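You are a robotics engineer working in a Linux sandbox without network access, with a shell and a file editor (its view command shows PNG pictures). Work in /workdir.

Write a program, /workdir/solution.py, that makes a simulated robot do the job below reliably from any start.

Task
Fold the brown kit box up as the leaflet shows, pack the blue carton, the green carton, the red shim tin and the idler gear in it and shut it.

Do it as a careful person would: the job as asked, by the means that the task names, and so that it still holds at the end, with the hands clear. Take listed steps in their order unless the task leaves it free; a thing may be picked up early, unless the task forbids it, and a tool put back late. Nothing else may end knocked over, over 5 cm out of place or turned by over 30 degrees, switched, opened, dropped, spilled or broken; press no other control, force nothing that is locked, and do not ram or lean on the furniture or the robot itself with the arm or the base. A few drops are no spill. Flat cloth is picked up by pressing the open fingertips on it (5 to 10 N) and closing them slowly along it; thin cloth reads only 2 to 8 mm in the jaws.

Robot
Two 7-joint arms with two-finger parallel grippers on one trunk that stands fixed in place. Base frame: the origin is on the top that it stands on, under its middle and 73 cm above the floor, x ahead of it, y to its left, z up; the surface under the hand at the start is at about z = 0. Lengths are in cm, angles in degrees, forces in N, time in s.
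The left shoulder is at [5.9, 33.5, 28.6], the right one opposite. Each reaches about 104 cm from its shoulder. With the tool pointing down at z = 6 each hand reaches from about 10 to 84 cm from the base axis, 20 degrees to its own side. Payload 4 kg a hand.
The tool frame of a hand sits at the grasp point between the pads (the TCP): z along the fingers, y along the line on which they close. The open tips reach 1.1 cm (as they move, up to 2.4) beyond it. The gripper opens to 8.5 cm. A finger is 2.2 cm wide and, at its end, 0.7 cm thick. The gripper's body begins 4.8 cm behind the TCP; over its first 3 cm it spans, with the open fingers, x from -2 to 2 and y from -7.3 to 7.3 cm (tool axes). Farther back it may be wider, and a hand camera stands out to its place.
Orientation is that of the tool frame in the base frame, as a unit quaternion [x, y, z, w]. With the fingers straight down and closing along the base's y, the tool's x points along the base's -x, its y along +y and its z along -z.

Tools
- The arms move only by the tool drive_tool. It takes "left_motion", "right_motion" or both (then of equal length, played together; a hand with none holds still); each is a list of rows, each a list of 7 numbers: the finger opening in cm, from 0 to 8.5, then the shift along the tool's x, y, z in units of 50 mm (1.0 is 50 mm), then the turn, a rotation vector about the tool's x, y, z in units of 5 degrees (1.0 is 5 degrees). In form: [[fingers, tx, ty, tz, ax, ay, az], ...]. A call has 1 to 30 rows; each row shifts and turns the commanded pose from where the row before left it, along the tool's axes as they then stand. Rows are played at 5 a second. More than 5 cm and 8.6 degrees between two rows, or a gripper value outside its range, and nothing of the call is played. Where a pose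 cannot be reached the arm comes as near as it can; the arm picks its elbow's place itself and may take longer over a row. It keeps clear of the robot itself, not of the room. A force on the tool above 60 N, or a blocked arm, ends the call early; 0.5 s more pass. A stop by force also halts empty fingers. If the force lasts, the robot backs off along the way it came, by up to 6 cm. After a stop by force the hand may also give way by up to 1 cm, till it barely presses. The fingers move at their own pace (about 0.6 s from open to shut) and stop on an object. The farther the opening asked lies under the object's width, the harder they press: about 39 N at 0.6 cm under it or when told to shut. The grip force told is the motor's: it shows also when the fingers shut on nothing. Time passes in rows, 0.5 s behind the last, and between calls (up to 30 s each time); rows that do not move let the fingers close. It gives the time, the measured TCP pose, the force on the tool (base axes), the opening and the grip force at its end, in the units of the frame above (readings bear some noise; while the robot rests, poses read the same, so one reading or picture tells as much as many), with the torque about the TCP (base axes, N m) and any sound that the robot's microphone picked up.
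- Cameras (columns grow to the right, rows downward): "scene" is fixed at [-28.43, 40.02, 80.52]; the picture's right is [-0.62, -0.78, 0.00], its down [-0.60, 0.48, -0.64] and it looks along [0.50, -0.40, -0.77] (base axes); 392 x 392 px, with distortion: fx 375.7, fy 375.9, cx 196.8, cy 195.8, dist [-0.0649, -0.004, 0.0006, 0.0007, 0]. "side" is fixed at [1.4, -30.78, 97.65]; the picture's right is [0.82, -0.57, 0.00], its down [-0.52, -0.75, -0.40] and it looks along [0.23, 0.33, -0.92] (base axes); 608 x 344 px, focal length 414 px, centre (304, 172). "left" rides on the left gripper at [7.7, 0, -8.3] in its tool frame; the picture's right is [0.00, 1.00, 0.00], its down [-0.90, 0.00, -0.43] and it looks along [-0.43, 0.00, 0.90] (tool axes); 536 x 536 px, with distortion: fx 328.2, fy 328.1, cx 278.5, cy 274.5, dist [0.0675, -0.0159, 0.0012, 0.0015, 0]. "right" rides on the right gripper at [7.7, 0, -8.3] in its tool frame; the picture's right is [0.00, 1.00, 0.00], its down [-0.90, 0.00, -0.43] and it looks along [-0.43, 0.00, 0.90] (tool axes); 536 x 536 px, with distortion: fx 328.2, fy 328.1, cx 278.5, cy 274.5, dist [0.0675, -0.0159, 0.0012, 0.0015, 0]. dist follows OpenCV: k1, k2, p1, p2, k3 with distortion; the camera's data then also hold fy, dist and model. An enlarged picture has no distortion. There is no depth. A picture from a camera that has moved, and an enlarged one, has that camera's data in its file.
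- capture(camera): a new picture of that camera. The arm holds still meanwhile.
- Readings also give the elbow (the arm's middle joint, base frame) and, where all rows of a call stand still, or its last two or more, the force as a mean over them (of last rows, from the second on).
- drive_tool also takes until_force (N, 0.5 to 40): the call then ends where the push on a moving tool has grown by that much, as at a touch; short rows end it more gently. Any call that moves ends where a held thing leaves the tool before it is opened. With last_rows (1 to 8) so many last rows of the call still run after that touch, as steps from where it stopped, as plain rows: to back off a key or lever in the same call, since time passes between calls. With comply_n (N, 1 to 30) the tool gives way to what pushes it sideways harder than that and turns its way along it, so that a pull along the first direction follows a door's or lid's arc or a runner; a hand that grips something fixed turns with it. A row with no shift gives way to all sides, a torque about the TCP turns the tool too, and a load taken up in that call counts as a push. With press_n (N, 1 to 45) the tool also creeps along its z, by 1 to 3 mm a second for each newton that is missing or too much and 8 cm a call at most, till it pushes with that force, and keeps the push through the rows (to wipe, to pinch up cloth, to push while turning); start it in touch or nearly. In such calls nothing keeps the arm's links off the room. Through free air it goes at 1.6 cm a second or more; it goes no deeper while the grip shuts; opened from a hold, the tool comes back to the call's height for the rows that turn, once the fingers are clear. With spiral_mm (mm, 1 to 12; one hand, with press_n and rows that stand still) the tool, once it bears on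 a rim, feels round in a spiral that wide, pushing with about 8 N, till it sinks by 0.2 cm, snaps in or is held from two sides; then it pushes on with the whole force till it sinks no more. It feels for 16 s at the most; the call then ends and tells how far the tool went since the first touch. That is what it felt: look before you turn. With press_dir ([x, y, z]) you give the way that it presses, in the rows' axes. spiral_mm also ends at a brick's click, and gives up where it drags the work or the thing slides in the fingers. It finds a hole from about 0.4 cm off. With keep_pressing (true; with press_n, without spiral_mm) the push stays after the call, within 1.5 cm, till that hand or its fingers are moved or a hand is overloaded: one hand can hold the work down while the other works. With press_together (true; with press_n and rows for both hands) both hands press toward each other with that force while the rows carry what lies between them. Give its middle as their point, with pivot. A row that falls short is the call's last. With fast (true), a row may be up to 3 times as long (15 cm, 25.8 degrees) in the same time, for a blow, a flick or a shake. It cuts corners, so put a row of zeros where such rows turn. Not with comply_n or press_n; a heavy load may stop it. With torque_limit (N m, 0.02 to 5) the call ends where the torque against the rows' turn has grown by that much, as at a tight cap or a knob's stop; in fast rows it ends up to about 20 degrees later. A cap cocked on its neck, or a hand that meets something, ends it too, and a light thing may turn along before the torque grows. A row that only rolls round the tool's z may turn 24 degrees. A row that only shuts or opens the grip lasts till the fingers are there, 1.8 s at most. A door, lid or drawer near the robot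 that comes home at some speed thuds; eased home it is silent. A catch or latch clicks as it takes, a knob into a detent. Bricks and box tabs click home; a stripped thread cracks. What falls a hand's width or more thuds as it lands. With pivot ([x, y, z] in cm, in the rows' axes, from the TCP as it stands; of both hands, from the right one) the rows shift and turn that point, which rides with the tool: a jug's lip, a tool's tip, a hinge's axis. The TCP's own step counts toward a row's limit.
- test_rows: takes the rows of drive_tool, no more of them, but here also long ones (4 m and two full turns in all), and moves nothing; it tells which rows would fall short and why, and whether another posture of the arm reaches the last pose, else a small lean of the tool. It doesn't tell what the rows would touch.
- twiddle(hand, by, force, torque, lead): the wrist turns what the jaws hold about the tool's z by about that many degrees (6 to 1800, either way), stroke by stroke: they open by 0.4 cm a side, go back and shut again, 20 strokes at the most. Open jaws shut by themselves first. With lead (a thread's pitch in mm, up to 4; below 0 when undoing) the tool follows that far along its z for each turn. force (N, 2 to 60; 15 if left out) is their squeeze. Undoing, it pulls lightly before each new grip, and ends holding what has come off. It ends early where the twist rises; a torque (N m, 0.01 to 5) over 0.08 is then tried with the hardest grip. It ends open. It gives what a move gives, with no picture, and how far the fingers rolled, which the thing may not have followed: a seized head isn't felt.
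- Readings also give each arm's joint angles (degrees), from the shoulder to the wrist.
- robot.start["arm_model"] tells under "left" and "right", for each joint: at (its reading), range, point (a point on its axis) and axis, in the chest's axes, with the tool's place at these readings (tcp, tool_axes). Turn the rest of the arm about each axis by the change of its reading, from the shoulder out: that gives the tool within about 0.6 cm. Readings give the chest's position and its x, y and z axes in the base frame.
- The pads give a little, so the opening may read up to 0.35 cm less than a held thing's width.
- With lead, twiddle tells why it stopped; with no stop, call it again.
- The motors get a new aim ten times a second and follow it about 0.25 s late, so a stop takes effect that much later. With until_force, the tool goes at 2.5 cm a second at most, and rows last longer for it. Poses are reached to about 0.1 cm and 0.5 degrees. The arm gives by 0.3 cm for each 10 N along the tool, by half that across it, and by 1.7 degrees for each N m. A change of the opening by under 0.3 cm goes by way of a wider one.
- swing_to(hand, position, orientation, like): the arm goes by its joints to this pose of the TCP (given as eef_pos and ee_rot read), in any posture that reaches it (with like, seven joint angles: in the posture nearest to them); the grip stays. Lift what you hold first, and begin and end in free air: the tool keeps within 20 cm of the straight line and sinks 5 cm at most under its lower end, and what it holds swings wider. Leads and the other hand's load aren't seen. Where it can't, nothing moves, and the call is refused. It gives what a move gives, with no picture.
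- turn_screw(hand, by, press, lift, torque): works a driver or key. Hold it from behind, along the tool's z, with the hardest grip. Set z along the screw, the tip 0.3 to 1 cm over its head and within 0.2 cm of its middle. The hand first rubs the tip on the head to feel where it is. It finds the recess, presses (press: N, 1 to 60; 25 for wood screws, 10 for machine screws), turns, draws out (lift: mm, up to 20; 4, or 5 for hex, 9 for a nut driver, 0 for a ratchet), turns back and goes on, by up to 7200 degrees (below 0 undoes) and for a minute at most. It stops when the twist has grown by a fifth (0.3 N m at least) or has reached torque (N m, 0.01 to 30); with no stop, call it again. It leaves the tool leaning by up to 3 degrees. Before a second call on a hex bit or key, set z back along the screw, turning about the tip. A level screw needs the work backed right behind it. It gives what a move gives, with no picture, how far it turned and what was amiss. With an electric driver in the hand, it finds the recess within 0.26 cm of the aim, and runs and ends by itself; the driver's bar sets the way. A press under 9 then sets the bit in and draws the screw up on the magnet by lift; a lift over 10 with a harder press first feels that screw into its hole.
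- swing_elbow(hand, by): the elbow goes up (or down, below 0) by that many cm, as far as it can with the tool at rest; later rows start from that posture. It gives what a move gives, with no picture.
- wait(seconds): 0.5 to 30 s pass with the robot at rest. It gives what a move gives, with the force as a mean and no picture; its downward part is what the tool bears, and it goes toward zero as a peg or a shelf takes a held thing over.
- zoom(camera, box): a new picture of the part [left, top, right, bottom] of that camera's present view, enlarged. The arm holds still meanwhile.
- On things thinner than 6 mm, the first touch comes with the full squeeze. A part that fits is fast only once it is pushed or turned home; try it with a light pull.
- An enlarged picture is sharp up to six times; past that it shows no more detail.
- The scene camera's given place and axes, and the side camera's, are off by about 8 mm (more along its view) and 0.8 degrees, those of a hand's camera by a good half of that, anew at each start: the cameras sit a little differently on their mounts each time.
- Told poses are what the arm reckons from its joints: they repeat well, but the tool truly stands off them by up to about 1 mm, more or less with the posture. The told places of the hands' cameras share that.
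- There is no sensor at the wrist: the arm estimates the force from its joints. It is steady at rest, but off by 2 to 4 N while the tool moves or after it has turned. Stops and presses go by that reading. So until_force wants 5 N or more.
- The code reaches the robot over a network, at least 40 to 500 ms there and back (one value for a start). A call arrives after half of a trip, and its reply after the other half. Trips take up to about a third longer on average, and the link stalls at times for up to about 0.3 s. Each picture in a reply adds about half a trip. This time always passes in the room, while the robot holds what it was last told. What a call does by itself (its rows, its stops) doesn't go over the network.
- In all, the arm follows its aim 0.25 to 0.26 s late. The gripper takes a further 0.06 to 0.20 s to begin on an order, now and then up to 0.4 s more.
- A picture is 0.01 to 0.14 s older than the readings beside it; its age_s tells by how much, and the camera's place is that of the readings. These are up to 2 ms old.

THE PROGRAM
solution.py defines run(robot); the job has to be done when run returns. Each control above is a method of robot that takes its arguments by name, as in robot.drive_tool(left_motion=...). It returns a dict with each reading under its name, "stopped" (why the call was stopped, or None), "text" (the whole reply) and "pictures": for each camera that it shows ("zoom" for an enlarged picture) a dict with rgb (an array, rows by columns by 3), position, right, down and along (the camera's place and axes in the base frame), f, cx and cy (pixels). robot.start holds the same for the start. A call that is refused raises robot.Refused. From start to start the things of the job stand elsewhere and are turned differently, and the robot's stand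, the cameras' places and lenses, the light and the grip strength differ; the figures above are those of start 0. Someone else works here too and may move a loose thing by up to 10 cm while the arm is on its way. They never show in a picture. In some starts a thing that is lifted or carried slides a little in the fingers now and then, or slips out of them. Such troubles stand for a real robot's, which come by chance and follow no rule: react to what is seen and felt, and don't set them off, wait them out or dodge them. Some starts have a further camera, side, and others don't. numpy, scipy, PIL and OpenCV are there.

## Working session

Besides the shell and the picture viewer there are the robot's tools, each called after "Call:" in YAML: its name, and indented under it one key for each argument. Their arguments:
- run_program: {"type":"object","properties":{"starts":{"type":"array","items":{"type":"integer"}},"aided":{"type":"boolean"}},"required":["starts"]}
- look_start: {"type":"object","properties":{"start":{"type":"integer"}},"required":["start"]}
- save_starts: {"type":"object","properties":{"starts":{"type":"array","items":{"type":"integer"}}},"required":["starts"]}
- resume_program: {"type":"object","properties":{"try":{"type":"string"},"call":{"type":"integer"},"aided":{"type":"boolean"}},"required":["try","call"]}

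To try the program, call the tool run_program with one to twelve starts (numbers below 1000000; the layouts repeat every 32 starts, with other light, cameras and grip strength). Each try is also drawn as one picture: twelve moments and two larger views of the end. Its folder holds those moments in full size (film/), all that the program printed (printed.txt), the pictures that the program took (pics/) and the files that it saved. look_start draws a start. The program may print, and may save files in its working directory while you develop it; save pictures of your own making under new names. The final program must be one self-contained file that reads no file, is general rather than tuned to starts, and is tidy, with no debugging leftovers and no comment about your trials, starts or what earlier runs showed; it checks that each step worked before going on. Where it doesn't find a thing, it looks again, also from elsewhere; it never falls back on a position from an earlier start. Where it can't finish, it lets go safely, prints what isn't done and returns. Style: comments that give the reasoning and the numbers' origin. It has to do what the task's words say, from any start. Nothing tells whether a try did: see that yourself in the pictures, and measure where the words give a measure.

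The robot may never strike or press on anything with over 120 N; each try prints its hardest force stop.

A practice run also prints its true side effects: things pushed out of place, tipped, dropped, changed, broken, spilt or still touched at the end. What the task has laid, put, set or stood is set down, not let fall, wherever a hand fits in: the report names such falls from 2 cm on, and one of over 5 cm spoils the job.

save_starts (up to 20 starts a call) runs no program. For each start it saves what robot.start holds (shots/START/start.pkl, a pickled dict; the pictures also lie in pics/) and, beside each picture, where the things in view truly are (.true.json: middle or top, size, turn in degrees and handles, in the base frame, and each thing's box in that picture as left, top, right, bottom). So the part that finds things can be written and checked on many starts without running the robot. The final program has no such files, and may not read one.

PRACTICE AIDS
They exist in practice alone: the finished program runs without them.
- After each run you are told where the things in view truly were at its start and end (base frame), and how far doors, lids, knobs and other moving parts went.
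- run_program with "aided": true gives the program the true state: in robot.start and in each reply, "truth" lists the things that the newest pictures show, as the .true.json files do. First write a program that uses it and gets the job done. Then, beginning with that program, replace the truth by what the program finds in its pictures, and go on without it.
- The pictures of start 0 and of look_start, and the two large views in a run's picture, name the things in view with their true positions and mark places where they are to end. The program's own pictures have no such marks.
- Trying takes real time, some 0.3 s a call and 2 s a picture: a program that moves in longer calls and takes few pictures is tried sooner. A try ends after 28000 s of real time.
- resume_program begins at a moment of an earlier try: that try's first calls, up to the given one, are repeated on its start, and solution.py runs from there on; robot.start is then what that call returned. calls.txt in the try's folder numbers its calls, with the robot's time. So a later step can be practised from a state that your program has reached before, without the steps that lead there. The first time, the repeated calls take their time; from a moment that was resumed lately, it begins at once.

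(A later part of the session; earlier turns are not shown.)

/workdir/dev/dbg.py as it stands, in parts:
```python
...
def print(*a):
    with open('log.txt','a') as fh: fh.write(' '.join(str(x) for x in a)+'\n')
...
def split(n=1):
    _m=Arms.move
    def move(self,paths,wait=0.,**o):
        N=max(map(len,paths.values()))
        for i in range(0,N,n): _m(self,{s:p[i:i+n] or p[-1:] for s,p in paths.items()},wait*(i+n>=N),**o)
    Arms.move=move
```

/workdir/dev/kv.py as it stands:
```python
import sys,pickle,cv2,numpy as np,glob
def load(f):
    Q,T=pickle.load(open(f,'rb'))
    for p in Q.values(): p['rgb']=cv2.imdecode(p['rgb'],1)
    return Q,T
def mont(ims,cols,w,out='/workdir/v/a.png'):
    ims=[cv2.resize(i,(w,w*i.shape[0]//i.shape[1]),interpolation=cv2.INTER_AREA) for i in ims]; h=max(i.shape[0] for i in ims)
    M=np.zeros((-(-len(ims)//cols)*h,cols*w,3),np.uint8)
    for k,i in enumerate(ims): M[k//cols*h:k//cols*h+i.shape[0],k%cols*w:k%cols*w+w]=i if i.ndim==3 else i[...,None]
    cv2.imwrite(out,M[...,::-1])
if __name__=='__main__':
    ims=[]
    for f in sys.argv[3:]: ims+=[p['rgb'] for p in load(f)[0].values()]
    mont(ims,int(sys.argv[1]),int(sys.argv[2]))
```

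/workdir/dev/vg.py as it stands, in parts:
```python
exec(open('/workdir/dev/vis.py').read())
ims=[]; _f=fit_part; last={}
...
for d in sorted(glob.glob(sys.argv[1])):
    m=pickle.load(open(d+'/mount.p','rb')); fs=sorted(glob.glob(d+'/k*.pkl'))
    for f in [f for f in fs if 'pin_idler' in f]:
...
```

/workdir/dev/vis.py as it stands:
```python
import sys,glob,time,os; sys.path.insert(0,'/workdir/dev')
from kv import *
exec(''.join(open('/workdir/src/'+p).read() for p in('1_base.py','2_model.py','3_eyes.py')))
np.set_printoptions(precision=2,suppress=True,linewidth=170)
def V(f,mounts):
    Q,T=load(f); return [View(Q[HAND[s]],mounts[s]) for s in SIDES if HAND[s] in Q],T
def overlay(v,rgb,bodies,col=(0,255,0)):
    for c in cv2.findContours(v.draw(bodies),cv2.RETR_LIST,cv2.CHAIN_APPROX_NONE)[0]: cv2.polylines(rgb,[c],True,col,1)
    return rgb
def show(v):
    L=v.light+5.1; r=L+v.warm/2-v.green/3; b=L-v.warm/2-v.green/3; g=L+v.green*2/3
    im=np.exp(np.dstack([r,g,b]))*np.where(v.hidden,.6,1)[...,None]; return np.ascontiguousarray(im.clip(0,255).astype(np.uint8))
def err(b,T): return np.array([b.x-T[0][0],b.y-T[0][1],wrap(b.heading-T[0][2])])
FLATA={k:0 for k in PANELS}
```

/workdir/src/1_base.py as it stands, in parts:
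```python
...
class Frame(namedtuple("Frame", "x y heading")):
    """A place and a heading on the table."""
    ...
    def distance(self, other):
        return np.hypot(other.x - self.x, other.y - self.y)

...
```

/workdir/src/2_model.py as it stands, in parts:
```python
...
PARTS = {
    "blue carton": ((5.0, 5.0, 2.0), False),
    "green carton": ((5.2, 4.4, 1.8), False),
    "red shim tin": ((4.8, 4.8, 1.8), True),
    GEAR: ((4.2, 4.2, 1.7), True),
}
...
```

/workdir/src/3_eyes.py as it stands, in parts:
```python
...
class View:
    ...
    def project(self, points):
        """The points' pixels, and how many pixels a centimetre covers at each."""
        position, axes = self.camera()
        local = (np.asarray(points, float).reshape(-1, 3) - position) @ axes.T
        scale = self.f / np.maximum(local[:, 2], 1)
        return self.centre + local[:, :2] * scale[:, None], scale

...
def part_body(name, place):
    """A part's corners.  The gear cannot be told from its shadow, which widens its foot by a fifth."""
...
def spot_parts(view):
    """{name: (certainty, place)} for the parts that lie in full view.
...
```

Call:
run_program:
  starts: [33,34,35,37,38,39]
  aided: true

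```text
start 33: the program ran to its end; ended at 485 s after 242 calls; force stops 0; side effects: none; picture: runs/061_start33/film.png
truly, at the start (base frame, cm): brown kit box middle [23.2, 0.2, 0.2], turned 83.0 degrees; blue carton middle [32.2, -21.8, 1.0], turned -76.0 degrees; brown kit box inside top [23.1, 0.3, 0.3], turned 83.0 degrees; green carton middle [21.0, -35.4, 0.9], turned 38.0 degrees; red shim tin middle [32.6, 23.2, 0.9], turned -24.0 degrees; idler gear middle [24.2, 24.5, 0.9], turned -17.0 degrees; brown kit box right front ear middle [33.8, 10.3, 0.2], turned to -0.0 degrees (shut 90.0, open 0.0); brown kit box left front ear middle [31.1, -12.1, 0.2], turned to -0.0 degrees (shut 90.0, open 0.0); brown kit box inner wall middle [37.1, -1.5, 0.2], turned to 0.0 degrees (shut 90.0, open 0.0); brown kit box wall top middle [34.7, -1.2, 0.2], turned to -0.0 degrees (shut 90.0, open 0.0); brown kit box right side middle [24.6, 11.5, 0.2], turned to 0.0 degrees (shut 90.0, open 0.0); brown kit box front wall middle [32.2, -0.9, 0.2], turned to -0.0 degrees (shut 90.0, open 0.0); brown kit box left side middle [21.8, -11.0, 0.2], turned to 0.0 degrees (shut 90.0, open 0.0); brown kit box right back ear middle [15.7, 12.6, 0.2], turned to 0.0 degrees (shut 90.0, open 0.0)
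truly, at the end (base frame, cm): brown kit box middle [31.0, -1.2, 0.2], turned 110.0 degrees; blue carton middle [34.8, -3.7, 1.3], turned -71.0 degrees; brown kit box inside top [30.8, -1.2, 0.3], turned 110.0 degrees; green carton middle [29.1, -5.7, 1.2], turned 18.0 degrees; red shim tin middle [32.1, 3.3, 1.2], turned 6.0 degrees; idler gear middle [26.8, 1.4, 1.2], turned 11.0 degrees; brown kit box right front ear middle [35.0, 7.1, 2.3], turned to 89.5 degrees (shut 90.0, open 0.0); brown kit box left lid wing middle [33.4, -9.4, 2.7], turned to 95.4 degrees (shut 90.0, open 0.0); brown kit box left side middle [34.1, -9.8, 2.3], turned to 89.4 degrees (shut 90.0, open 0.0); brown kit box wall top middle [37.2, 1.1, 4.5], turned to 81.6 degrees (shut 90.0, open 0.0); brown kit box left front ear middle [39.4, -5.0, 2.3], turned to 89.5 degrees (shut 90.0, open 0.0); brown kit box front wall middle [37.5, 1.2, 2.3], turned to 89.4 degrees (shut 90.0, open 0.0); brown kit box right lid wing middle [27.6, 6.7, 2.7], turned to 95.5 degrees (shut 90.0, open 0.0); brown kit box inner wall middle [36.8, 0.9, 2.4], turned to 97.4 degrees (shut 90.0, open 0.0); brown kit box right side middle [27.9, 7.5, 2.3], turned to 89.4 degrees (shut 90.0, open 0.0); brown kit box lid flap middle [36.4, 0.8, 2.4], turned to 85.2 degrees (shut 90.0, open 0.0)
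truly, parts that move: brown kit box right front ear turns from 90 (shut) to 0 (open) degrees: -0 at the start, -69.1 to 161.4 on the way, 89.5 at the end; brown kit box left front ear turns from 90 (shut) to 0 (open) degrees: -0 at the start, -68.7 to 159.2 on the way, 89.5 at the end; brown kit box inner wall turns from 90 (shut) to 0 (open) degrees: 0 at the start, 0 to 108.5 on the way, 97.4 at the end; brown kit box wall top turns from 90 (shut) to 0 (open) degrees: -0 at the start, -0 to 93.9 on the way, 81.6 at the end; brown kit box right side turns from 90 (shut) to 0 (open) degrees: 0 at the start, 0 to 157.9 on the way, 89.4 at the end; brown kit box front wall turns from 90 (shut) to 0 (open) degrees: -0 at the start, -0 to 90.6 on the way, 89.4 at the end; brown kit box left side turns from 90 (shut) to 0 (open) degrees: 0 at the start, 0 to 157.7 on the way, 89.4 at the end; brown kit box right back ear turns from 90 (shut) to 0 (open) degrees: 0 at the start, -69.1 to 167.2 on the way, 89.3 at the end

start 34: the program ran to its end; ended at 500 s after 253 calls; force stops 0; side effects: none; picture: runs/061_start34/film.png
truly, at the start (base frame, cm): brown kit box middle [22.3, 0.8, 0.2], turned 56.0 degrees; blue carton middle [3.8, -17.4, 1.0], turned -28.0 degrees; brown kit box inside top [22.2, 0.9, 0.3], turned 56.0 degrees; green carton middle [30.6, -24.2, 0.9], turned -129.0 degrees; red shim tin middle [26.6, 31.8, 0.9], turned 59.0 degrees; idler gear middle [32.9, 23.0, 0.9], turned 106.0 degrees; brown kit box inner wall middle [33.9, -7.1, 0.2], turned to 0.0 degrees (shut 90.0, open 0.0); brown kit box wall top middle [31.9, -5.7, 0.2], turned to -0.0 degrees (shut 90.0, open 0.0); brown kit box front wall middle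 [29.8, -4.3, 0.2], turned to -0.0 degrees (shut 90.0, open 0.0); brown kit box right front ear middle [36.4, 4.9, 0.2], turned to -0.0 degrees (shut 90.0, open 0.0); brown kit box left front ear middle [23.6, -13.8, 0.2], turned to -0.0 degrees (shut 90.0, open 0.0); brown kit box right side middle [28.7, 10.1, 0.2], turned to 0.0 degrees (shut 90.0, open 0.0); brown kit box left side middle [16.0, -8.6, 0.2], turned to 0.0 degrees (shut 90.0, open 0.0); brown kit box right back ear middle [21.2, 15.2, 0.2], turned to 0.0 degrees (shut 90.0, open 0.0); brown kit box back wall middle [14.8, 5.9, 0.2], turned to -0.0 degrees (shut 90.0, open 0.0); brown kit box right lid wing middle [13.3, 19.4, 0.2], turned to 0.0 degrees (shut 90.0, open 0.0)
truly, at the end (base frame, cm): brown kit box middle [31.0, -1.3, 0.2], turned 108.0 degrees; blue carton middle [34.8, -3.8, 1.3], turned 18.0 degrees; brown kit box inside top [30.9, -1.3, 0.3], turned 108.0 degrees; green carton middle [27.0, 1.5, 1.2], turned -163.0 degrees; red shim tin middle [28.9, -5.5, 1.2], turned 76.0 degrees; idler gear middle [32.5, 3.4, 1.2], turned 133.0 degrees; brown kit box left lid wing middle [33.3, -9.6, 2.7], turned to 94.1 degrees (shut 90.0, open 0.0); brown kit box right front ear middle [35.3, 6.9, 2.3], turned to 89.5 degrees (shut 90.0, open 0.0); brown kit box left side middle [33.9, -10.0, 2.3], turned to 89.4 degrees (shut 90.0, open 0.0); brown kit box wall top middle [37.3, 0.8, 4.5], turned to 81.3 degrees (shut 90.0, open 0.0); brown kit box left front ear middle [39.3, -5.3, 2.3], turned to 89.5 degrees (shut 90.0, open 0.0); brown kit box right lid wing middle [27.9, 6.7, 2.7], turned to 94.9 degrees (shut 90.0, open 0.0); brown kit box right side middle [28.2, 7.4, 2.3], turned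 to 89.5 degrees (shut 90.0, open 0.0); brown kit box front wall middle [37.6, 0.9, 2.3], turned to 89.4 degrees (shut 90.0, open 0.0); brown kit box inner wall middle [36.9, 0.7, 2.4], turned to 97.6 degrees (shut 90.0, open 0.0); brown kit box lid flap middle [36.5, 0.5, 2.4], turned to 85.3 degrees (shut 90.0, open 0.0)
truly, parts that move: brown kit box inner wall turns from 90 (shut) to 0 (open) degrees: 0 at the start, 0 to 110.1 on the way, 97.6 at the end; brown kit box wall top turns from 90 (shut) to 0 (open) degrees: -0 at the start, -0 to 97.9 on the way, 81.3 at the end; brown kit box front wall turns from 90 (shut) to 0 (open) degrees: -0 at the start, -0 to 90.7 on the way, 89.4 at the end; brown kit box right front ear turns from 90 (shut) to 0 (open) degrees: -0 at the start, -65.1 to 160.6 on the way, 89.5 at the end; brown kit box left front ear turns from 90 (shut) to 0 (open) degrees: -0 at the start, -71.6 to 159.4 on the way, 89.5 at the end; brown kit box right side turns from 90 (shut) to 0 (open) degrees: 0 at the start, -0.1 to 156.7 on the way, 89.5 at the end; brown kit box left side turns from 90 (shut) to 0 (open) degrees: 0 at the start, 0 to 158.6 on the way, 89.4 at the end; brown kit box right back ear turns from 90 (shut) to 0 (open) degrees: 0 at the start, -65 to 166.6 on the way, 89.3 at the end

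start 35: the program ran to its end; ended at 602 s after 343 calls; force stops 0; side effects: none; picture: runs/061_start35/film.png
truly, at the start (base frame, cm): brown kit box middle [16.4, 1.2, 0.2], turned -88.0 degrees; blue carton middle [17.6, 28.1, 1.0], turned -168.0 degrees; brown kit box inside top [16.6, 1.2, 0.3], turned -88.0 degrees; green carton middle [32.4, 18.8, 0.9], turned -95.0 degrees; red shim tin middle [17.3, -27.6, 0.9], turned -1.0 degrees; idler gear middle [23.3, -14.8, 0.9], turned -122.0 degrees; leaflet middle [53.4, 1.8, 13.3], turned -88.0 degrees; brown kit box left lid wing middle [33.9, 12.3, 0.2], turned to 0.0 degrees (shut 90.0, open 0.0); brown kit box right lid wing middle [34.7, -8.3, 0.2], turned to 0.0 degrees (shut 90.0, open 0.0); brown kit box lid flap middle [42.1, 2.3, 0.2], turned to -0.0 degrees (shut 90.0, open 0.0); brown kit box lid middle [34.0, 2.0, 0.2], turned to 0.0 degrees (shut 90.0, open 0.0); brown kit box left back ear middle [24.9, 12.9, 0.2], turned to 0.0 degrees (shut 90.0, open 0.0); brown kit box right back ear middle [25.9, -9.7, 0.2], turned to 0.0 degrees (shut 90.0, open 0.0); brown kit box back wall middle [25.5, 1.6, 0.2], turned to 0.0 degrees (shut 90.0, open 0.0); brown kit box left side middle [15.9, 12.5, 0.2], turned to 0.0 degrees (shut 90.0, open 0.0); brown kit box right side middle [16.9, -10.1, 0.2], turned to 0.0 degrees (shut 90.0, open 0.0)
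truly, at the end (base frame, cm): brown kit box middle [31.0, -1.1, 0.2], turned 111.0 degrees; blue carton middle [26.6, 1.2, 1.3], turned -160.0 degrees; brown kit box inside top [30.9, -1.2, 0.3], turned 111.0 degrees; green carton middle [34.7, -3.8, 1.2], turned -70.0 degrees; red shim tin middle [29.3, -5.7, 1.2], turned 9.0 degrees; idler gear middle [32.3, 3.3, 1.2], turned -111.0 degrees; brown kit box left lid wing middle [33.6, -9.3, 2.7], turned to 94.5 degrees (shut 90.0, open 0.0); brown kit box right front ear middle [35.0, 7.2, 2.3], turned to 89.5 degrees (shut 90.0, open 0.0); brown kit box left side middle [34.3, -9.7, 2.3], turned to 89.2 degrees (shut 90.0, open 0.0); brown kit box wall top middle [37.2, 1.2, 4.5], turned to 83.8 degrees (shut 90.0, open 0.0); brown kit box left front ear middle [39.5, -4.9, 2.3], turned to 89.5 degrees (shut 90.0, open 0.0); brown kit box front wall middle [37.5, 1.3, 2.3], turned to 89.3 degrees (shut 90.0, open 0.0); brown kit box inner wall middle [36.9, 1.0, 2.4], turned to 95.2 degrees (shut 90.0, open 0.0); leaflet middle [53.4, 1.8, 13.3], turned -88.0 degrees; brown kit box lid flap middle [36.5, 0.9, 2.5], turned to 85.8 degrees (shut 90.0, open 0.0); brown kit box right lid wing middle [27.6, 6.7, 2.7], turned to 94.6 degrees (shut 90.0, open 0.0)
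truly, parts that move: brown kit box left lid wing turns from 90 (shut) to 0 (open) degrees: 0 at the start, -0.3 to 172 on the way, 94.5 at the end; brown kit box right lid wing turns from 90 (shut) to 0 (open) degrees: 0 at the start, -0.1 to 172 on the way, 94.6 at the end; brown kit box lid flap turns from 90 (shut) to 0 (open) degrees: -0 at the start, -0.6 to 94.2 on the way, 85.8 at the end; brown kit box lid turns from 90 (shut) to 0 (open) degrees: 0 at the start, -0.4 to 93.7 on the way, 93.7 at the end; brown kit box left back ear turns from 90 (shut) to 0 (open) degrees: 0 at the start, -65.1 to 164.1 on the way, 89.5 at the end; brown kit box right back ear turns from 90 (shut) to 0 (open) degrees: 0 at the start, -68.4 to 160.8 on the way, 89.5 at the end; brown kit box back wall turns from 90 (shut) to 0 (open) degrees: 0 at the start, -0.2 to 90.6 on the way, 87.1 at the end; brown kit box left side turns from 90 (shut) to 0 (open) degrees: 0 at the start, 0 to 156.7 on the way, 89.2 at the end

start 37: the program ran to its end; ended at 516 s after 259 calls; force stops 0; side effects: none; picture: runs/061_start37/film.png
truly, at the start (base frame, cm): brown kit box middle [21.7, 2.9, 0.2], turned 85.0 degrees; blue carton middle [26.4, -20.5, 1.0], turned -8.0 degrees; brown kit box inside top [21.5, 2.9, 0.3], turned 85.0 degrees; green carton middle [20.2, -34.4, 0.9], turned 174.0 degrees; red shim tin middle [29.9, 25.8, 0.9], turned 73.0 degrees; idler gear middle [18.6, 24.3, 0.9], turned -168.0 degrees; brown kit box right front ear middle [31.9, 13.4, 0.2], turned to -0.0 degrees (shut 90.0, open 0.0); brown kit box left front ear middle [30.0, -9.1, 0.2], turned to -0.0 degrees (shut 90.0, open 0.0); brown kit box inner wall middle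 [35.7, 1.8, 0.2], turned to 0.0 degrees (shut 90.0, open 0.0); brown kit box right side middle [22.6, 14.2, 0.2], turned to 0.0 degrees (shut 90.0, open 0.0); brown kit box wall top middle [33.2, 2.0, 0.2], turned to -0.0 degrees (shut 90.0, open 0.0); brown kit box front wall middle [30.7, 2.2, 0.2], turned to -0.0 degrees (shut 90.0, open 0.0); brown kit box left side middle [20.8, -8.4, 0.2], turned to 0.0 degrees (shut 90.0, open 0.0); brown kit box right back ear middle [13.6, 14.9, 0.2], turned to 0.0 degrees (shut 90.0, open 0.0)
truly, at the end (base frame, cm): brown kit box middle [30.9, -1.2, 0.2], turned 110.0 degrees; blue carton middle [34.4, -4.0, 1.3], turned 19.0 degrees; brown kit box inside top [30.7, -1.3, 0.3], turned 110.0 degrees; green carton middle [28.9, -6.0, 1.2], turned -160.0 degrees; red shim tin middle [32.3, 3.1, 1.2], turned 102.0 degrees; idler gear middle [26.9, 1.1, 1.2], turned -139.0 degrees; brown kit box left lid wing middle [33.3, -9.4, 2.7], turned to 94.5 degrees (shut 90.0, open 0.0); brown kit box right front ear middle [35.0, 7.1, 2.3], turned to 89.5 degrees (shut 90.0, open 0.0); brown kit box left side middle [34.0, -9.9, 2.3], turned to 89.2 degrees (shut 90.0, open 0.0); brown kit box wall top middle [37.1, 1.0, 4.5], turned to 82.7 degrees (shut 90.0, open 0.0); brown kit box left front ear middle [39.3, -5.1, 2.3], turned to 89.5 degrees (shut 90.0, open 0.0); brown kit box front wall middle [37.4, 1.1, 2.3], turned to 89.4 degrees (shut 90.0, open 0.0); brown kit box right lid wing middle [27.6, 6.7, 2.7], turned to 95.1 degrees (shut 90.0, open 0.0); brown kit box inner wall middle [36.8, 0.9, 2.4], turned to 96.3 degrees (shut 90.0, open 0.0); brown kit box lid flap middle [36.4, 0.7, 2.5], turned to 85.8 degrees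 (shut 90.0, open 0.0); brown kit box right side middle [27.8, 7.4, 2.3], turned to 89.2 degrees (shut 90.0, open 0.0)
truly, parts that move: brown kit box right front ear turns from 90 (shut) to 0 (open) degrees: -0 at the start, -72.3 to 160.1 on the way, 89.5 at the end; brown kit box left front ear turns from 90 (shut) to 0 (open) degrees: -0 at the start, -65.6 to 160.8 on the way, 89.5 at the end; brown kit box inner wall turns from 90 (shut) to 0 (open) degrees: 0 at the start, 0 to 112 on the way, 96.3 at the end; brown kit box right side turns from 90 (shut) to 0 (open) degrees: 0 at the start, 0 to 158.9 on the way, 89.2 at the end; brown kit box wall top turns from 90 (shut) to 0 (open) degrees: -0 at the start, -0 to 96.3 on the way, 82.7 at the end; brown kit box front wall turns from 90 (shut) to 0 (open) degrees: -0 at the start, -0 to 90.7 on the way, 89.4 at the end; brown kit box left side turns from 90 (shut) to 0 (open) degrees: 0 at the start, -0.1 to 156.9 on the way, 89.2 at the end; brown kit box right back ear turns from 90 (shut) to 0 (open) degrees: 0 at the start, -72.3 to 161.1 on the way, 90 at the end

start 38: the program ran to its end; ended at 645 s after 327 calls; force stops 0; side effects: none; picture: runs/061_start38/film.png
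truly, at the start (base frame, cm): brown kit box middle [21.3, 6.9, 0.2], turned 117.0 degrees; blue carton middle [26.3, -24.2, 1.0], turned -150.0 degrees; brown kit box inside top [21.1, 6.8, 0.3], turned 117.0 degrees; green carton middle [16.2, -19.1, 0.9], turned -9.0 degrees; red shim tin middle [19.0, 40.1, 0.9], turned 144.0 degrees; idler gear middle [16.2, 24.0, 0.9], turned 72.0 degrees; brown kit box left front ear middle [34.7, 1.1, 0.2], turned to -0.0 degrees (shut 90.0, open 0.0); brown kit box left side middle [26.4, -3.2, 0.2], turned to 0.0 degrees (shut 90.0, open 0.0); brown kit box wall top middle [31.5, 12.2, 0.2], turned to -0.0 degrees (shut 90.0, open 0.0); brown kit box front wall middle [29.3, 11.0, 0.2], turned to -0.0 degrees (shut 90.0, open 0.0); brown kit box inner wall middle [33.7, 13.3, 0.2], turned to 0.0 degrees (shut 90.0, open 0.0); brown kit box left back ear middle [18.4, -7.3, 0.2], turned to 0.0 degrees (shut 90.0, open 0.0); brown kit box back wall middle [13.2, 2.7, 0.2], turned to -0.0 degrees (shut 90.0, open 0.0); brown kit box right front ear middle [24.3, 21.2, 0.2], turned to -0.0 degrees (shut 90.0, open 0.0); brown kit box right side middle [16.1, 16.9, 0.2], turned to 0.0 degrees (shut 90.0, open 0.0); brown kit box left lid wing middle [10.1, -10.5, 0.2], turned to 0.0 degrees (shut 90.0, open 0.0)
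truly, at the end (base frame, cm): brown kit box middle [36.5, -0.6, 0.2], turned 110.0 degrees; blue carton middle [37.6, 3.7, 1.3], turned -159.0 degrees; green carton middle [40.5, -3.2, 1.2], turned 20.0 degrees; red shim tin middle [32.4, 1.7, 1.2], turned 155.0 degrees; idler gear middle [35.0, -5.1, 1.2], turned 102.0 degrees; brown kit box left lid wing middle [39.0, -8.8, 2.5], turned to 95.1 degrees (shut 90.0, open 0.0); brown kit box left side middle [39.7, -9.2, 2.3], turned to 89.8 degrees (shut 90.0, open 0.0); brown kit box wall top middle [42.7, 1.7, 4.5], turned to 87.6 degrees (shut 90.0, open 0.0); brown kit box right front ear middle [40.4, 7.7, 2.3], turned to 89.5 degrees (shut 90.0, open 0.0); brown kit box left front ear middle [44.9, -4.4, 2.3], turned to 89.5 degrees (shut 90.0, open 0.0); brown kit box right side middle [33.3, 8.0, 2.3], turned to 89.8 degrees (shut 90.0, open 0.0); brown kit box right lid wing middle [33.0, 7.2, 2.5], turned to 94.7 degrees (shut 90.0, open 0.0); brown kit box left back ear middle [32.7, -9.2, 2.3], turned to 90.8 degrees (shut 90.0, open 0.0); brown kit box front wall middle [43.0, 1.8, 2.3], turned to 89.4 degrees (shut 90.0, open 0.0); brown kit box inner wall middle [42.4, 1.6, 2.4], turned to 92.9 degrees (shut 90.0, open 0.0); brown kit box lid middle [35.8, -0.9, 4.1], turned to 95.6 degrees (shut 90.0, open 0.0)
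truly, parts that move: brown kit box left front ear turns from 90 (shut) to 0 (open) degrees: -0 at the start, -68.5 to 160.5 on the way, 89.5 at the end; brown kit box left side turns from 90 (shut) to 0 (open) degrees: 0 at the start, -0.1 to 157.7 on the way, 89.8 at the end; brown kit box wall top turns from 90 (shut) to 0 (open) degrees: -0 at the start, -0 to 97.3 on the way, 87.6 at the end; brown kit box front wall turns from 90 (shut) to 0 (open) degrees: -0 at the start, -0.2 to 90.7 on the way, 89.4 at the end; brown kit box inner wall turns from 90 (shut) to 0 (open) degrees: 0 at the start, -0.1 to 111.5 on the way, 92.9 at the end; brown kit box left back ear turns from 90 (shut) to 0 (open) degrees: 0 at the start, -68.5 to 164.6 on the way, 90.8 at the end; brown kit box back wall turns from 90 (shut) to 0 (open) degrees: -0 at the start, -0.3 to 90.6 on the way, 85.8 at the end; brown kit box right front ear turns from 90 (shut) to 0 (open) degrees: -0 at the start, -69.1 to 159.3 on the way, 89.5 at the end

start 39: the program ran to its end; ended at 521 s after 263 calls; force stops 0; side effects: none; picture: runs/061_start39/film.png
truly, at the start (base frame, cm): brown kit box middle [19.3, -0.8, 0.2], turned 87.0 degrees; blue carton middle [35.2, -20.1, 1.0], turned 27.0 degrees; brown kit box inside top [19.1, -0.8, 0.3], turned 87.0 degrees; green carton middle [23.6, -30.5, 0.9], turned -146.0 degrees; red shim tin middle [29.3, 23.1, 0.9], turned 43.0 degrees; idler gear middle [19.9, 20.2, 0.9], turned 143.0 degrees; brown kit box right front ear middle [29.1, 10.1, 0.2], turned to -0.0 degrees (shut 90.0, open 0.0); brown kit box inner wall middle [33.3, -1.4, 0.2], turned to 0.0 degrees (shut 90.0, open 0.0); brown kit box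 wall top middle [30.8, -1.3, 0.2], turned to -0.0 degrees (shut 90.0, open 0.0); brown kit box front wall middle [28.3, -1.2, 0.2], turned to -0.0 degrees (shut 90.0, open 0.0); brown kit box right side middle [19.8, 10.5, 0.2], turned to 0.0 degrees (shut 90.0, open 0.0); brown kit box left front ear middle [28.0, -12.5, 0.2], turned to -0.0 degrees (shut 90.0, open 0.0); brown kit box right back ear middle [10.8, 10.9, 0.2], turned to 0.0 degrees (shut 90.0, open 0.0); brown kit box left side middle [18.8, -12.1, 0.2], turned to 0.0 degrees (shut 90.0, open 0.0); brown kit box back wall middle [10.2, -0.4, 0.2], turned to -0.0 degrees (shut 90.0, open 0.0)
truly, at the end (base frame, cm): brown kit box middle [31.4, -1.0, 0.2], turned 110.0 degrees; blue carton middle [32.6, 3.6, 1.3], turned 20.0 degrees; brown kit box inside top [31.2, -1.0, 0.3], turned 110.0 degrees; green carton middle [29.5, -5.5, 1.2], turned -71.0 degrees; red shim tin middle [35.1, -3.5, 1.2], turned 73.0 degrees; idler gear middle [27.3, 1.6, 1.2], turned -179.0 degrees; brown kit box left lid wing middle [33.8, -9.2, 2.7], turned to 94.7 degrees (shut 90.0, open 0.0); brown kit box right front ear middle [35.4, 7.4, 2.3], turned to 89.5 degrees (shut 90.0, open 0.0); brown kit box left side middle [34.5, -9.6, 2.3], turned to 89.4 degrees (shut 90.0, open 0.0); brown kit box wall top middle [37.6, 1.3, 4.5], turned to 83.0 degrees (shut 90.0, open 0.0); brown kit box left front ear middle [39.8, -4.8, 2.3], turned to 89.5 degrees (shut 90.0, open 0.0); brown kit box front wall middle [37.9, 1.4, 2.3], turned to 89.3 degrees (shut 90.0, open 0.0); brown kit box inner wall middle [37.2, 1.1, 2.4], turned to 96.0 degrees (shut 90.0, open 0.0); brown kit box right lid wing middle [28.0, 7.0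, 2.7], turned to 93.9 degrees (shut 90.0, open 0.0); brown kit box lid flap middle [36.8, 1.0, 2.4], turned to 85.4 degrees (shut 90.0, open 0.0); brown kit box right side middle [28.3, 7.7, 2.3], turned to 89.4 degrees (shut 90.0, open 0.0)
truly, parts that move: brown kit box right front ear turns from 90 (shut) to 0 (open) degrees: -0 at the start, -67.2 to 161.3 on the way, 89.5 at the end; brown kit box inner wall turns from 90 (shut) to 0 (open) degrees: 0 at the start, 0 to 110.5 on the way, 96 at the end; brown kit box wall top turns from 90 (shut) to 0 (open) degrees: -0 at the start, -0 to 97.2 on the way, 83 at the end; brown kit box front wall turns from 90 (shut) to 0 (open) degrees: -0 at the start, -0 to 90.7 on the way, 89.3 at the end; brown kit box right side turns from 90 (shut) to 0 (open) degrees: 0 at the start, 0 to 157.4 on the way, 89.4 at the end; brown kit box left front ear turns from 90 (shut) to 0 (open) degrees: -0 at the start, -70.4 to 159.8 on the way, 89.5 at the end; brown kit box right back ear turns from 90 (shut) to 0 (open) degrees: 0 at the start, -67.2 to 164.5 on the way, 89.3 at the end; brown kit box left side turns from 90 (shut) to 0 (open) degrees: 0 at the start, 0 to 158.3 on the way, 89.4 at the end
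```

```bash
cd /workdir && cut -c1-190 runs/061_start38/log.txt; for s in 33 34 35 37 39; do echo == $s; grep -E "ERR|LOWQ|STOP|Trouble|Stopped|transfer|wall|shut" runs/061_start$s/log.txt | cut -c1-130; done
```

```text
#15 t33 survey q0.97 [21.3,6.9,27] 
#22 t45 drag q1.00 [23.2,1.1,2] 
#29 t56 drag q1.00 [22.8,0.2,0] 
#37 t76 raise_side q1.00 [22.7,-0.2,1] s+=87 fe+=-34 be+=-34
#45 t97 raise_side q1.00 [22.6,0.2,0] s-=86 fe-=-33 be-=-33
#53 t114 fold_ear q1.00 [22.6,0.2,0] fe+=87
#61 t131 fold_ear q1.00 [22.6,0.2,0] fe-=88
#73 t173 roll_front q1.00 [23.7,0.5,-2] front=50 top=56 inner=49
#85 t201 catch_front q1.00 [23.6,0.5,-2] front=90 top=75 inner=104 s+=89 fe+=90 s-=89 fe-=90
   NOTE 89 heard: click, click
#93 t215 lock_front q1.00 [23.7,0.5,-1] top=82 inner=97
#102 t228 carry q0.98 [31.8,0,0] 
#110 t243 fold_ear q0.96 [31.8,0,0] be+=87
#118 t257 fold_ear q0.96 [31.8,0,0] be-=90
#127 t278 raise_lid [31.9,0,0] lid=7
#134 t300 fold_wing [32.1,0,0] back=80 lid=9 be+=89 w+=96
#146 t329 fold_wing [32.1,0,0] w-=96
#161 t359 fold_flap q0.98 [30.6,-1.4,20] lid=0 flap=45 be+=87
#171 t374 carry q0.90 [30.7,0,0] back=40
Trouble while trying to pack the idler gear: the idler gear is not where it should be
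#193 t412 transfer i e0.5 q0.92 [i[-2.8,-3.8]] [30.7,0,0] 
Trouble while trying to pack the idler gear: the idler gear has moved
#207 t432 transfer i e0.8[-2.7,-3.7] q0.91 [30.7,0,0] 
#225 t463 transfer r e0.4 e0.3[-2.8,3.7] q0.91 [r[-3,3.6]] [30.7,0,0] 
#243 t495 transfer g e0.2 e1.4[2.9,-3.7] q0.91 [g[2.8,-3.8]] [30.7,0,0] 
#261 t526 transfer b e0.2 e1.0[2.7,3.6] q0.91 [b[2.5,3.6]] [30.7,0,0] 
#270 t539 carry q0.95 [r[-3.1,3.6]] [i[-2.9,-3.7]] [30.5,-1.3,20] 
#283 t572 shut_lid q1.00 [b[2.5,3.6]] [g[2.9,-3.9]] [32.5,-0.5,19] top=89 inner=90 back=86 lid=82 flap=91 be+=90
Trouble while trying to move the box: the front wall is not rolled over the ears
#293 t587 carry q0.92 [33.4,-0.5,20] lid=96 flap=82
Trouble while trying to move the box: the front wall is not rolled over the ears
#303 t602 carry q0.92 [34.4,-0.6,20] inner=92
Trouble while trying to move the box: the front wall is not rolled over the ears
#313 t621 carry q0.92 [35.5,-0.6,20] 
Trouble while trying to move the box: the front wall is not rolled over the ears
#323 t641 carry q0.92 [36.5,-0.6,20] top=88
Stopped: could not move the box. Not done: shutting the lid.
#327 t645 end [36.5,-0.6,20] 
wall 773
== 33
Trouble while trying to pack the green carton: the green carton is not where it should be
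#166 t354 transfer g e0.2 q0.90 [g[-3.3,-3.7]] [30.7,0.1,0] 
#184 t384 transfer i e0.2 e0.9[-3,3.6] q0.89 [i[-3.1,3.7]] [30.7,0.1,0] 
#203 t414 transfer b e0.2 e0.2[2.8,-3.7] q0.89 [b[2.6,-3.7]] [30.7,0.1,0] 
#221 t443 transfer r e0.2 e0.2[2.6,3.8] q0.89 [r[2.5,3.8]] [30.7,0.1,0] 
#242 t485 shut_lid q1.00 [31,-1.2,20] back=87 lid=94 flap=85 be+=89
The box is folded, packed and shut.
wall 604
== 34
   STOP 118 stopped in row 16 (left hand): the held thing left the tool
#177 t370 transfer b e0.3 e0.1[2.9,-3.7] q0.87 [b[2.8,-3.5]] [30.4,-0.2,0] 
#195 t400 transfer r e0.2 e0.2[-3.2,-3.6] q0.87 [r[-3.3,-3.3]] [30.4,-0.2,0] 
#213 t428 transfer g e0.1 e0.1[-3,3.6] q0.88 [g[-3,3.9]] [30.4,-0.2,0] 
#231 t455 transfer i e0.3 e0.7[2.9,3.8] q0.88 [i[2.9,4]] [30.4,-0.2,0] 
#253 t500 shut_lid q0.95 [31,-1.3,18] top=81 inner=98 back=87 lid=94 flap=85 be-=90
The box is folded, packed and shut.
wall 671
== 35
#27 t50 transfer g e0.2 e0.2 q0.92 [g[29.8,-28]] [16.4,1.2,-178] 
#46 t78 transfer i e0.2 e0.2 q0.92 [i[29.9,28]] [16.4,0.9,-177] 
#263 t479 transfer r e0.1 e0.1[-3.2,-3.7] q0.90 [r[-3.2,-3.7]] [30.5,-0.1,0] 
#281 t507 transfer b e0.2 e0.1[-3.3,3.7] q0.90 [b[-3.3,3.7]] [30.5,-0.1,0] 
Trouble while trying to pack the green carton: the green carton is not where it should be
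#304 t538 transfer g e0.1 q0.90 [g[2.5,-3.8]] [30.5,-0.1,0] 
#322 t564 transfer i e0.2 e0.6[2.5,3.8] q0.90 [i[2.6,3.8]] [30.5,-0.1,0] 
#343 t602 shut_lid q1.00 [31,-1.1,21] back=87 lid=94 flap=86 be+=90
The box is folded, packed and shut.
wall 829
== 37
#182 t384 transfer g e0.3 e0.2[-3.3,-3.7] q0.86 [g[-3.5,-3.8]] [30.8,0,0] 
#200 t414 transfer i e0.5 e1.4[-2.6,3.6] q0.83 [i[-2.9,3.5]] [30.8,0,0] 
#218 t442 transfer b e0.3 e0.6[2.6,-3.7] q0.84 [b[2.4,-3.8]] [30.8,0,0] 
#236 t471 transfer r e0.3 e0.5[3,3.7] q0.79 [r[2.7,3.6]] [30.8,0,0] 
#259 t516 shut_lid q1.00 ERR[-0.3,-0.2,0.4] [30.9,-1.2,20] back=87 lid=94 flap=86 s+=89 be+=90
The box is folded, packed and shut.
wall 644
== 39
#176 t371 transfer g e0.2 e0.2[-3.2,-3.8] q0.87 [g[-3.3,-3.6]] [30.4,-0.2,0] 
#194 t399 transfer i e0.3 e1.0[-2.9,3.6] q0.86 [i[-2.9,3.8]] [30.4,-0.2,0] 
#212 t426 transfer r e0.2 e0.2[2.7,-3.8] q0.87 [r[2.6,-3.6]] [30.4,-0.2,0] 
#231 t454 transfer b e0.0 e0.1[2.7,3.7] q0.87 [b[2.7,3.9]] [30.4,-0.2,0] 
#252 t496 shut_lid q0.83 [31,-1.3,20] back=87 lid=94 flap=85
#263 t521 shut_lid q1.00 [31.4,-1,20] 
The box is folded, packed and shut.
wall 667
```

```bash
cd /workdir && cat > dev/vpin.py <<'E'
"""errors of pin views; montage of the bad ones"""
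exec(open('/workdir/dev/vis.py').read())
from collections import defaultdict
R=defaultdict(list); ims=[]; _f=fit_part; last={}
def fit_part(view,name,near,colour,*a):
    r=_f(view,name,near,colour,*a); last.setdefault(name,[]).append((r,colour)); return r
for d in sorted(glob.glob(sys.argv[1])):
    m=pickle.load(open(d+'/mount.p','rb'))
    for f in sorted(glob.glob(d+'/k*pin*.pkl')):
        (v,),T=V(f,m); n=[n for n in PARTS if n.startswith(f.split('_')[-1][:-4])][0]
        if not T: continue
        p=Frame(*T[2][n]); inb=p.distance(Frame(*T[0]))<8
        v.position[2]-=.3*inb; last.clear(); F=spot_parts(v); e=F[n][1].distance(p) if n in F else 9
        R[n,bool(inb)].append((e,F[n][0] if n in F else 0))
        if e>float(os.environ.get('E',.55)):
            im=show(v); u=v.project((p.x,p.y,1))[0][0]; q=0
            if n in last:
                (q,g),c=max(last[n],key=lambda r:r[0][0]); overlay(v,im,[part_body(n,g)])
                for c in cv2.findContours(np.uint8(c),cv2.RETR_LIST,cv2.CHAIN_APPROX_NONE)[0]: cv2.polylines(im,[c],True,(255,0,0),1)
            im=cv2.getRectSubPix(im,(220,220),tuple(map(float,u.clip(0,535)))); cv2.putText(im,f'{d[-3:]} {n[0]} e{e:.1f} q{q:.2f}',(2,12),0,.45,(255,255,0)); ims.append(im)
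for k,r in sorted(R.items()): r=np.array(r); ok=r[:,0]<9; print(k,len(r),'miss',(~ok).sum(),'mean',r[ok].mean(0),'max e',r[ok,0].max().round(2),'min q',r[ok,1].min().round(2))
if ims: mont(ims[:18],6,220)
E
python3 dev/vpin.py 'runs/061*'
```

```text
('blue carton', False) 6 miss 0 mean [0.19 0.92] max e 0.29 min q 0.88
('blue carton', True) 6 miss 0 mean [0.35 0.72] max e 1.03 min q 0.61
('green carton', False) 8 miss 0 mean [0.18 0.88] max e 0.28 min q 0.62
('green carton', True) 6 miss 2 mean [0.46 0.83] max e 1.38 min q 0.63
('idler gear', False) 8 miss 0 mean [0.3  0.93] max e 0.54 min q 0.91
('idler gear', True) 7 miss 1 mean [0.91 0.79] max e 1.42 min q 0.76
('red shim tin', False) 6 miss 0 mean [0.24 0.95] max e 0.4 min q 0.93
('red shim tin', True) 6 miss 0 mean [0.24 0.93] max e 0.49 min q 0.85
```

View /workdir/v/a.png

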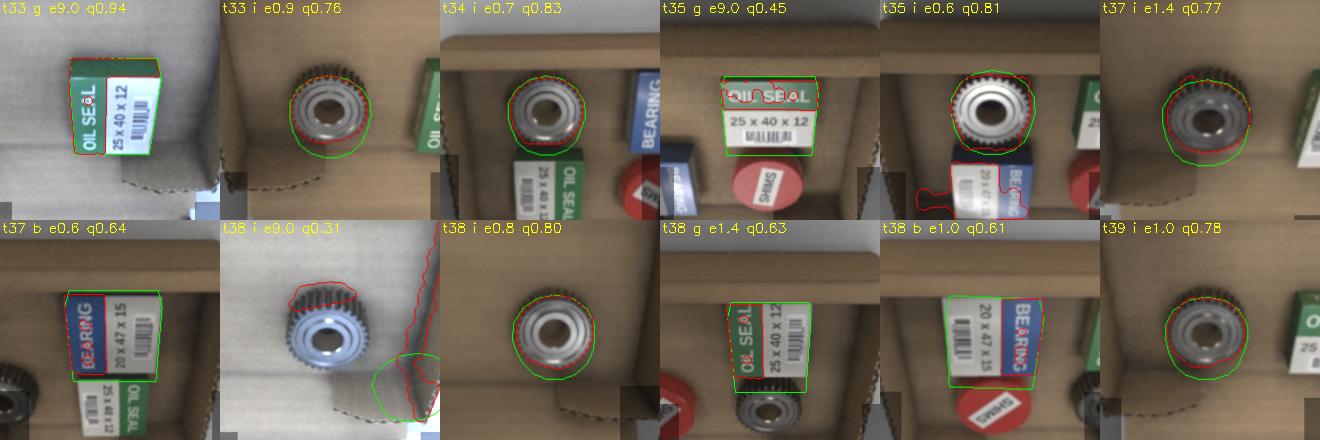

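```bash
cd /workdir && cat > /tmp/t.py <<'E'
exec(open('/workdir/dev/vis.py').read())
for d in ('runs/061_start33','runs/061_start38','runs/061_start39'):
  for c in ('left','right'):
    o=[]
    for f in sorted(glob.glob(d+'/k*.pkl')):
        Q,T=load(f)
        if c not in Q: continue
        r,g,b=np.log(cv2.GaussianBlur(np.float32(Q[c]['rgb']),(0,0),1)+4).transpose(2,0,1)
        s=np.s_[505:530,200:340]
        w,gr,L=r-b,g-(r+b)/2,(r+g+b)/3; k=(abs(w)<.3)&(abs(gr)<.15); k&=abs(w-np.percentile(w[k],25))<.12; k&=L>=np.median(L[k])
        o.append((np.median(w[k]),np.median(gr[k]),np.median(L[k])))
    print(d[-2:],c,*[np.percentile(np.array(o)[:,i],[0,10,50,90,100]) for i in range(3)])
ims=[]
for d,ks in (('runs/061_start38',(-10,-9,-2,-1)),('runs/061_start39',(-4,-3))):
    fs=sorted(glob.glob(d+'/k*.pkl'))
    for k in ks: ims.append(list(load(fs[k])[0].values())[0]['rgb'][40:440,70:470])
mont(ims,3,400)
E
python3 /tmp/t.py
```

```text
33 left [-0.09 -0.09 -0.08 -0.08 -0.08] [-0.05 -0.05 -0.05 -0.05 -0.05] [5.06 5.1  5.15 5.23 5.26]
33 right [-0.15 -0.15 -0.15 -0.14 -0.14] [-0.04 -0.04 -0.04 -0.04 -0.04] [5.01 5.05 5.1  5.18 5.24]
38 left [-0.16 -0.15 -0.15 -0.14 -0.14] [-0.03 -0.03 -0.03 -0.03 -0.03] [4.92 4.96 5.04 5.11 5.16]
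38 right [-0.08 -0.08 -0.07 -0.07 -0.06] [-0.04 -0.04 -0.04 -0.04 -0.04] [4.97 5.02 5.06 5.15 5.2 ]
39 left [-0.1  -0.1  -0.1  -0.09 -0.09] [-0.03 -0.03 -0.03 -0.03 -0.03] [4.86 4.88 4.93 5.01 5.04]
39 right [-0.12 -0.12 -0.12 -0.11 -0.11] [-0.02 -0.02 -0.02 -0.02 -0.02] [4.64 4.67 4.72 4.79 4.92]
```

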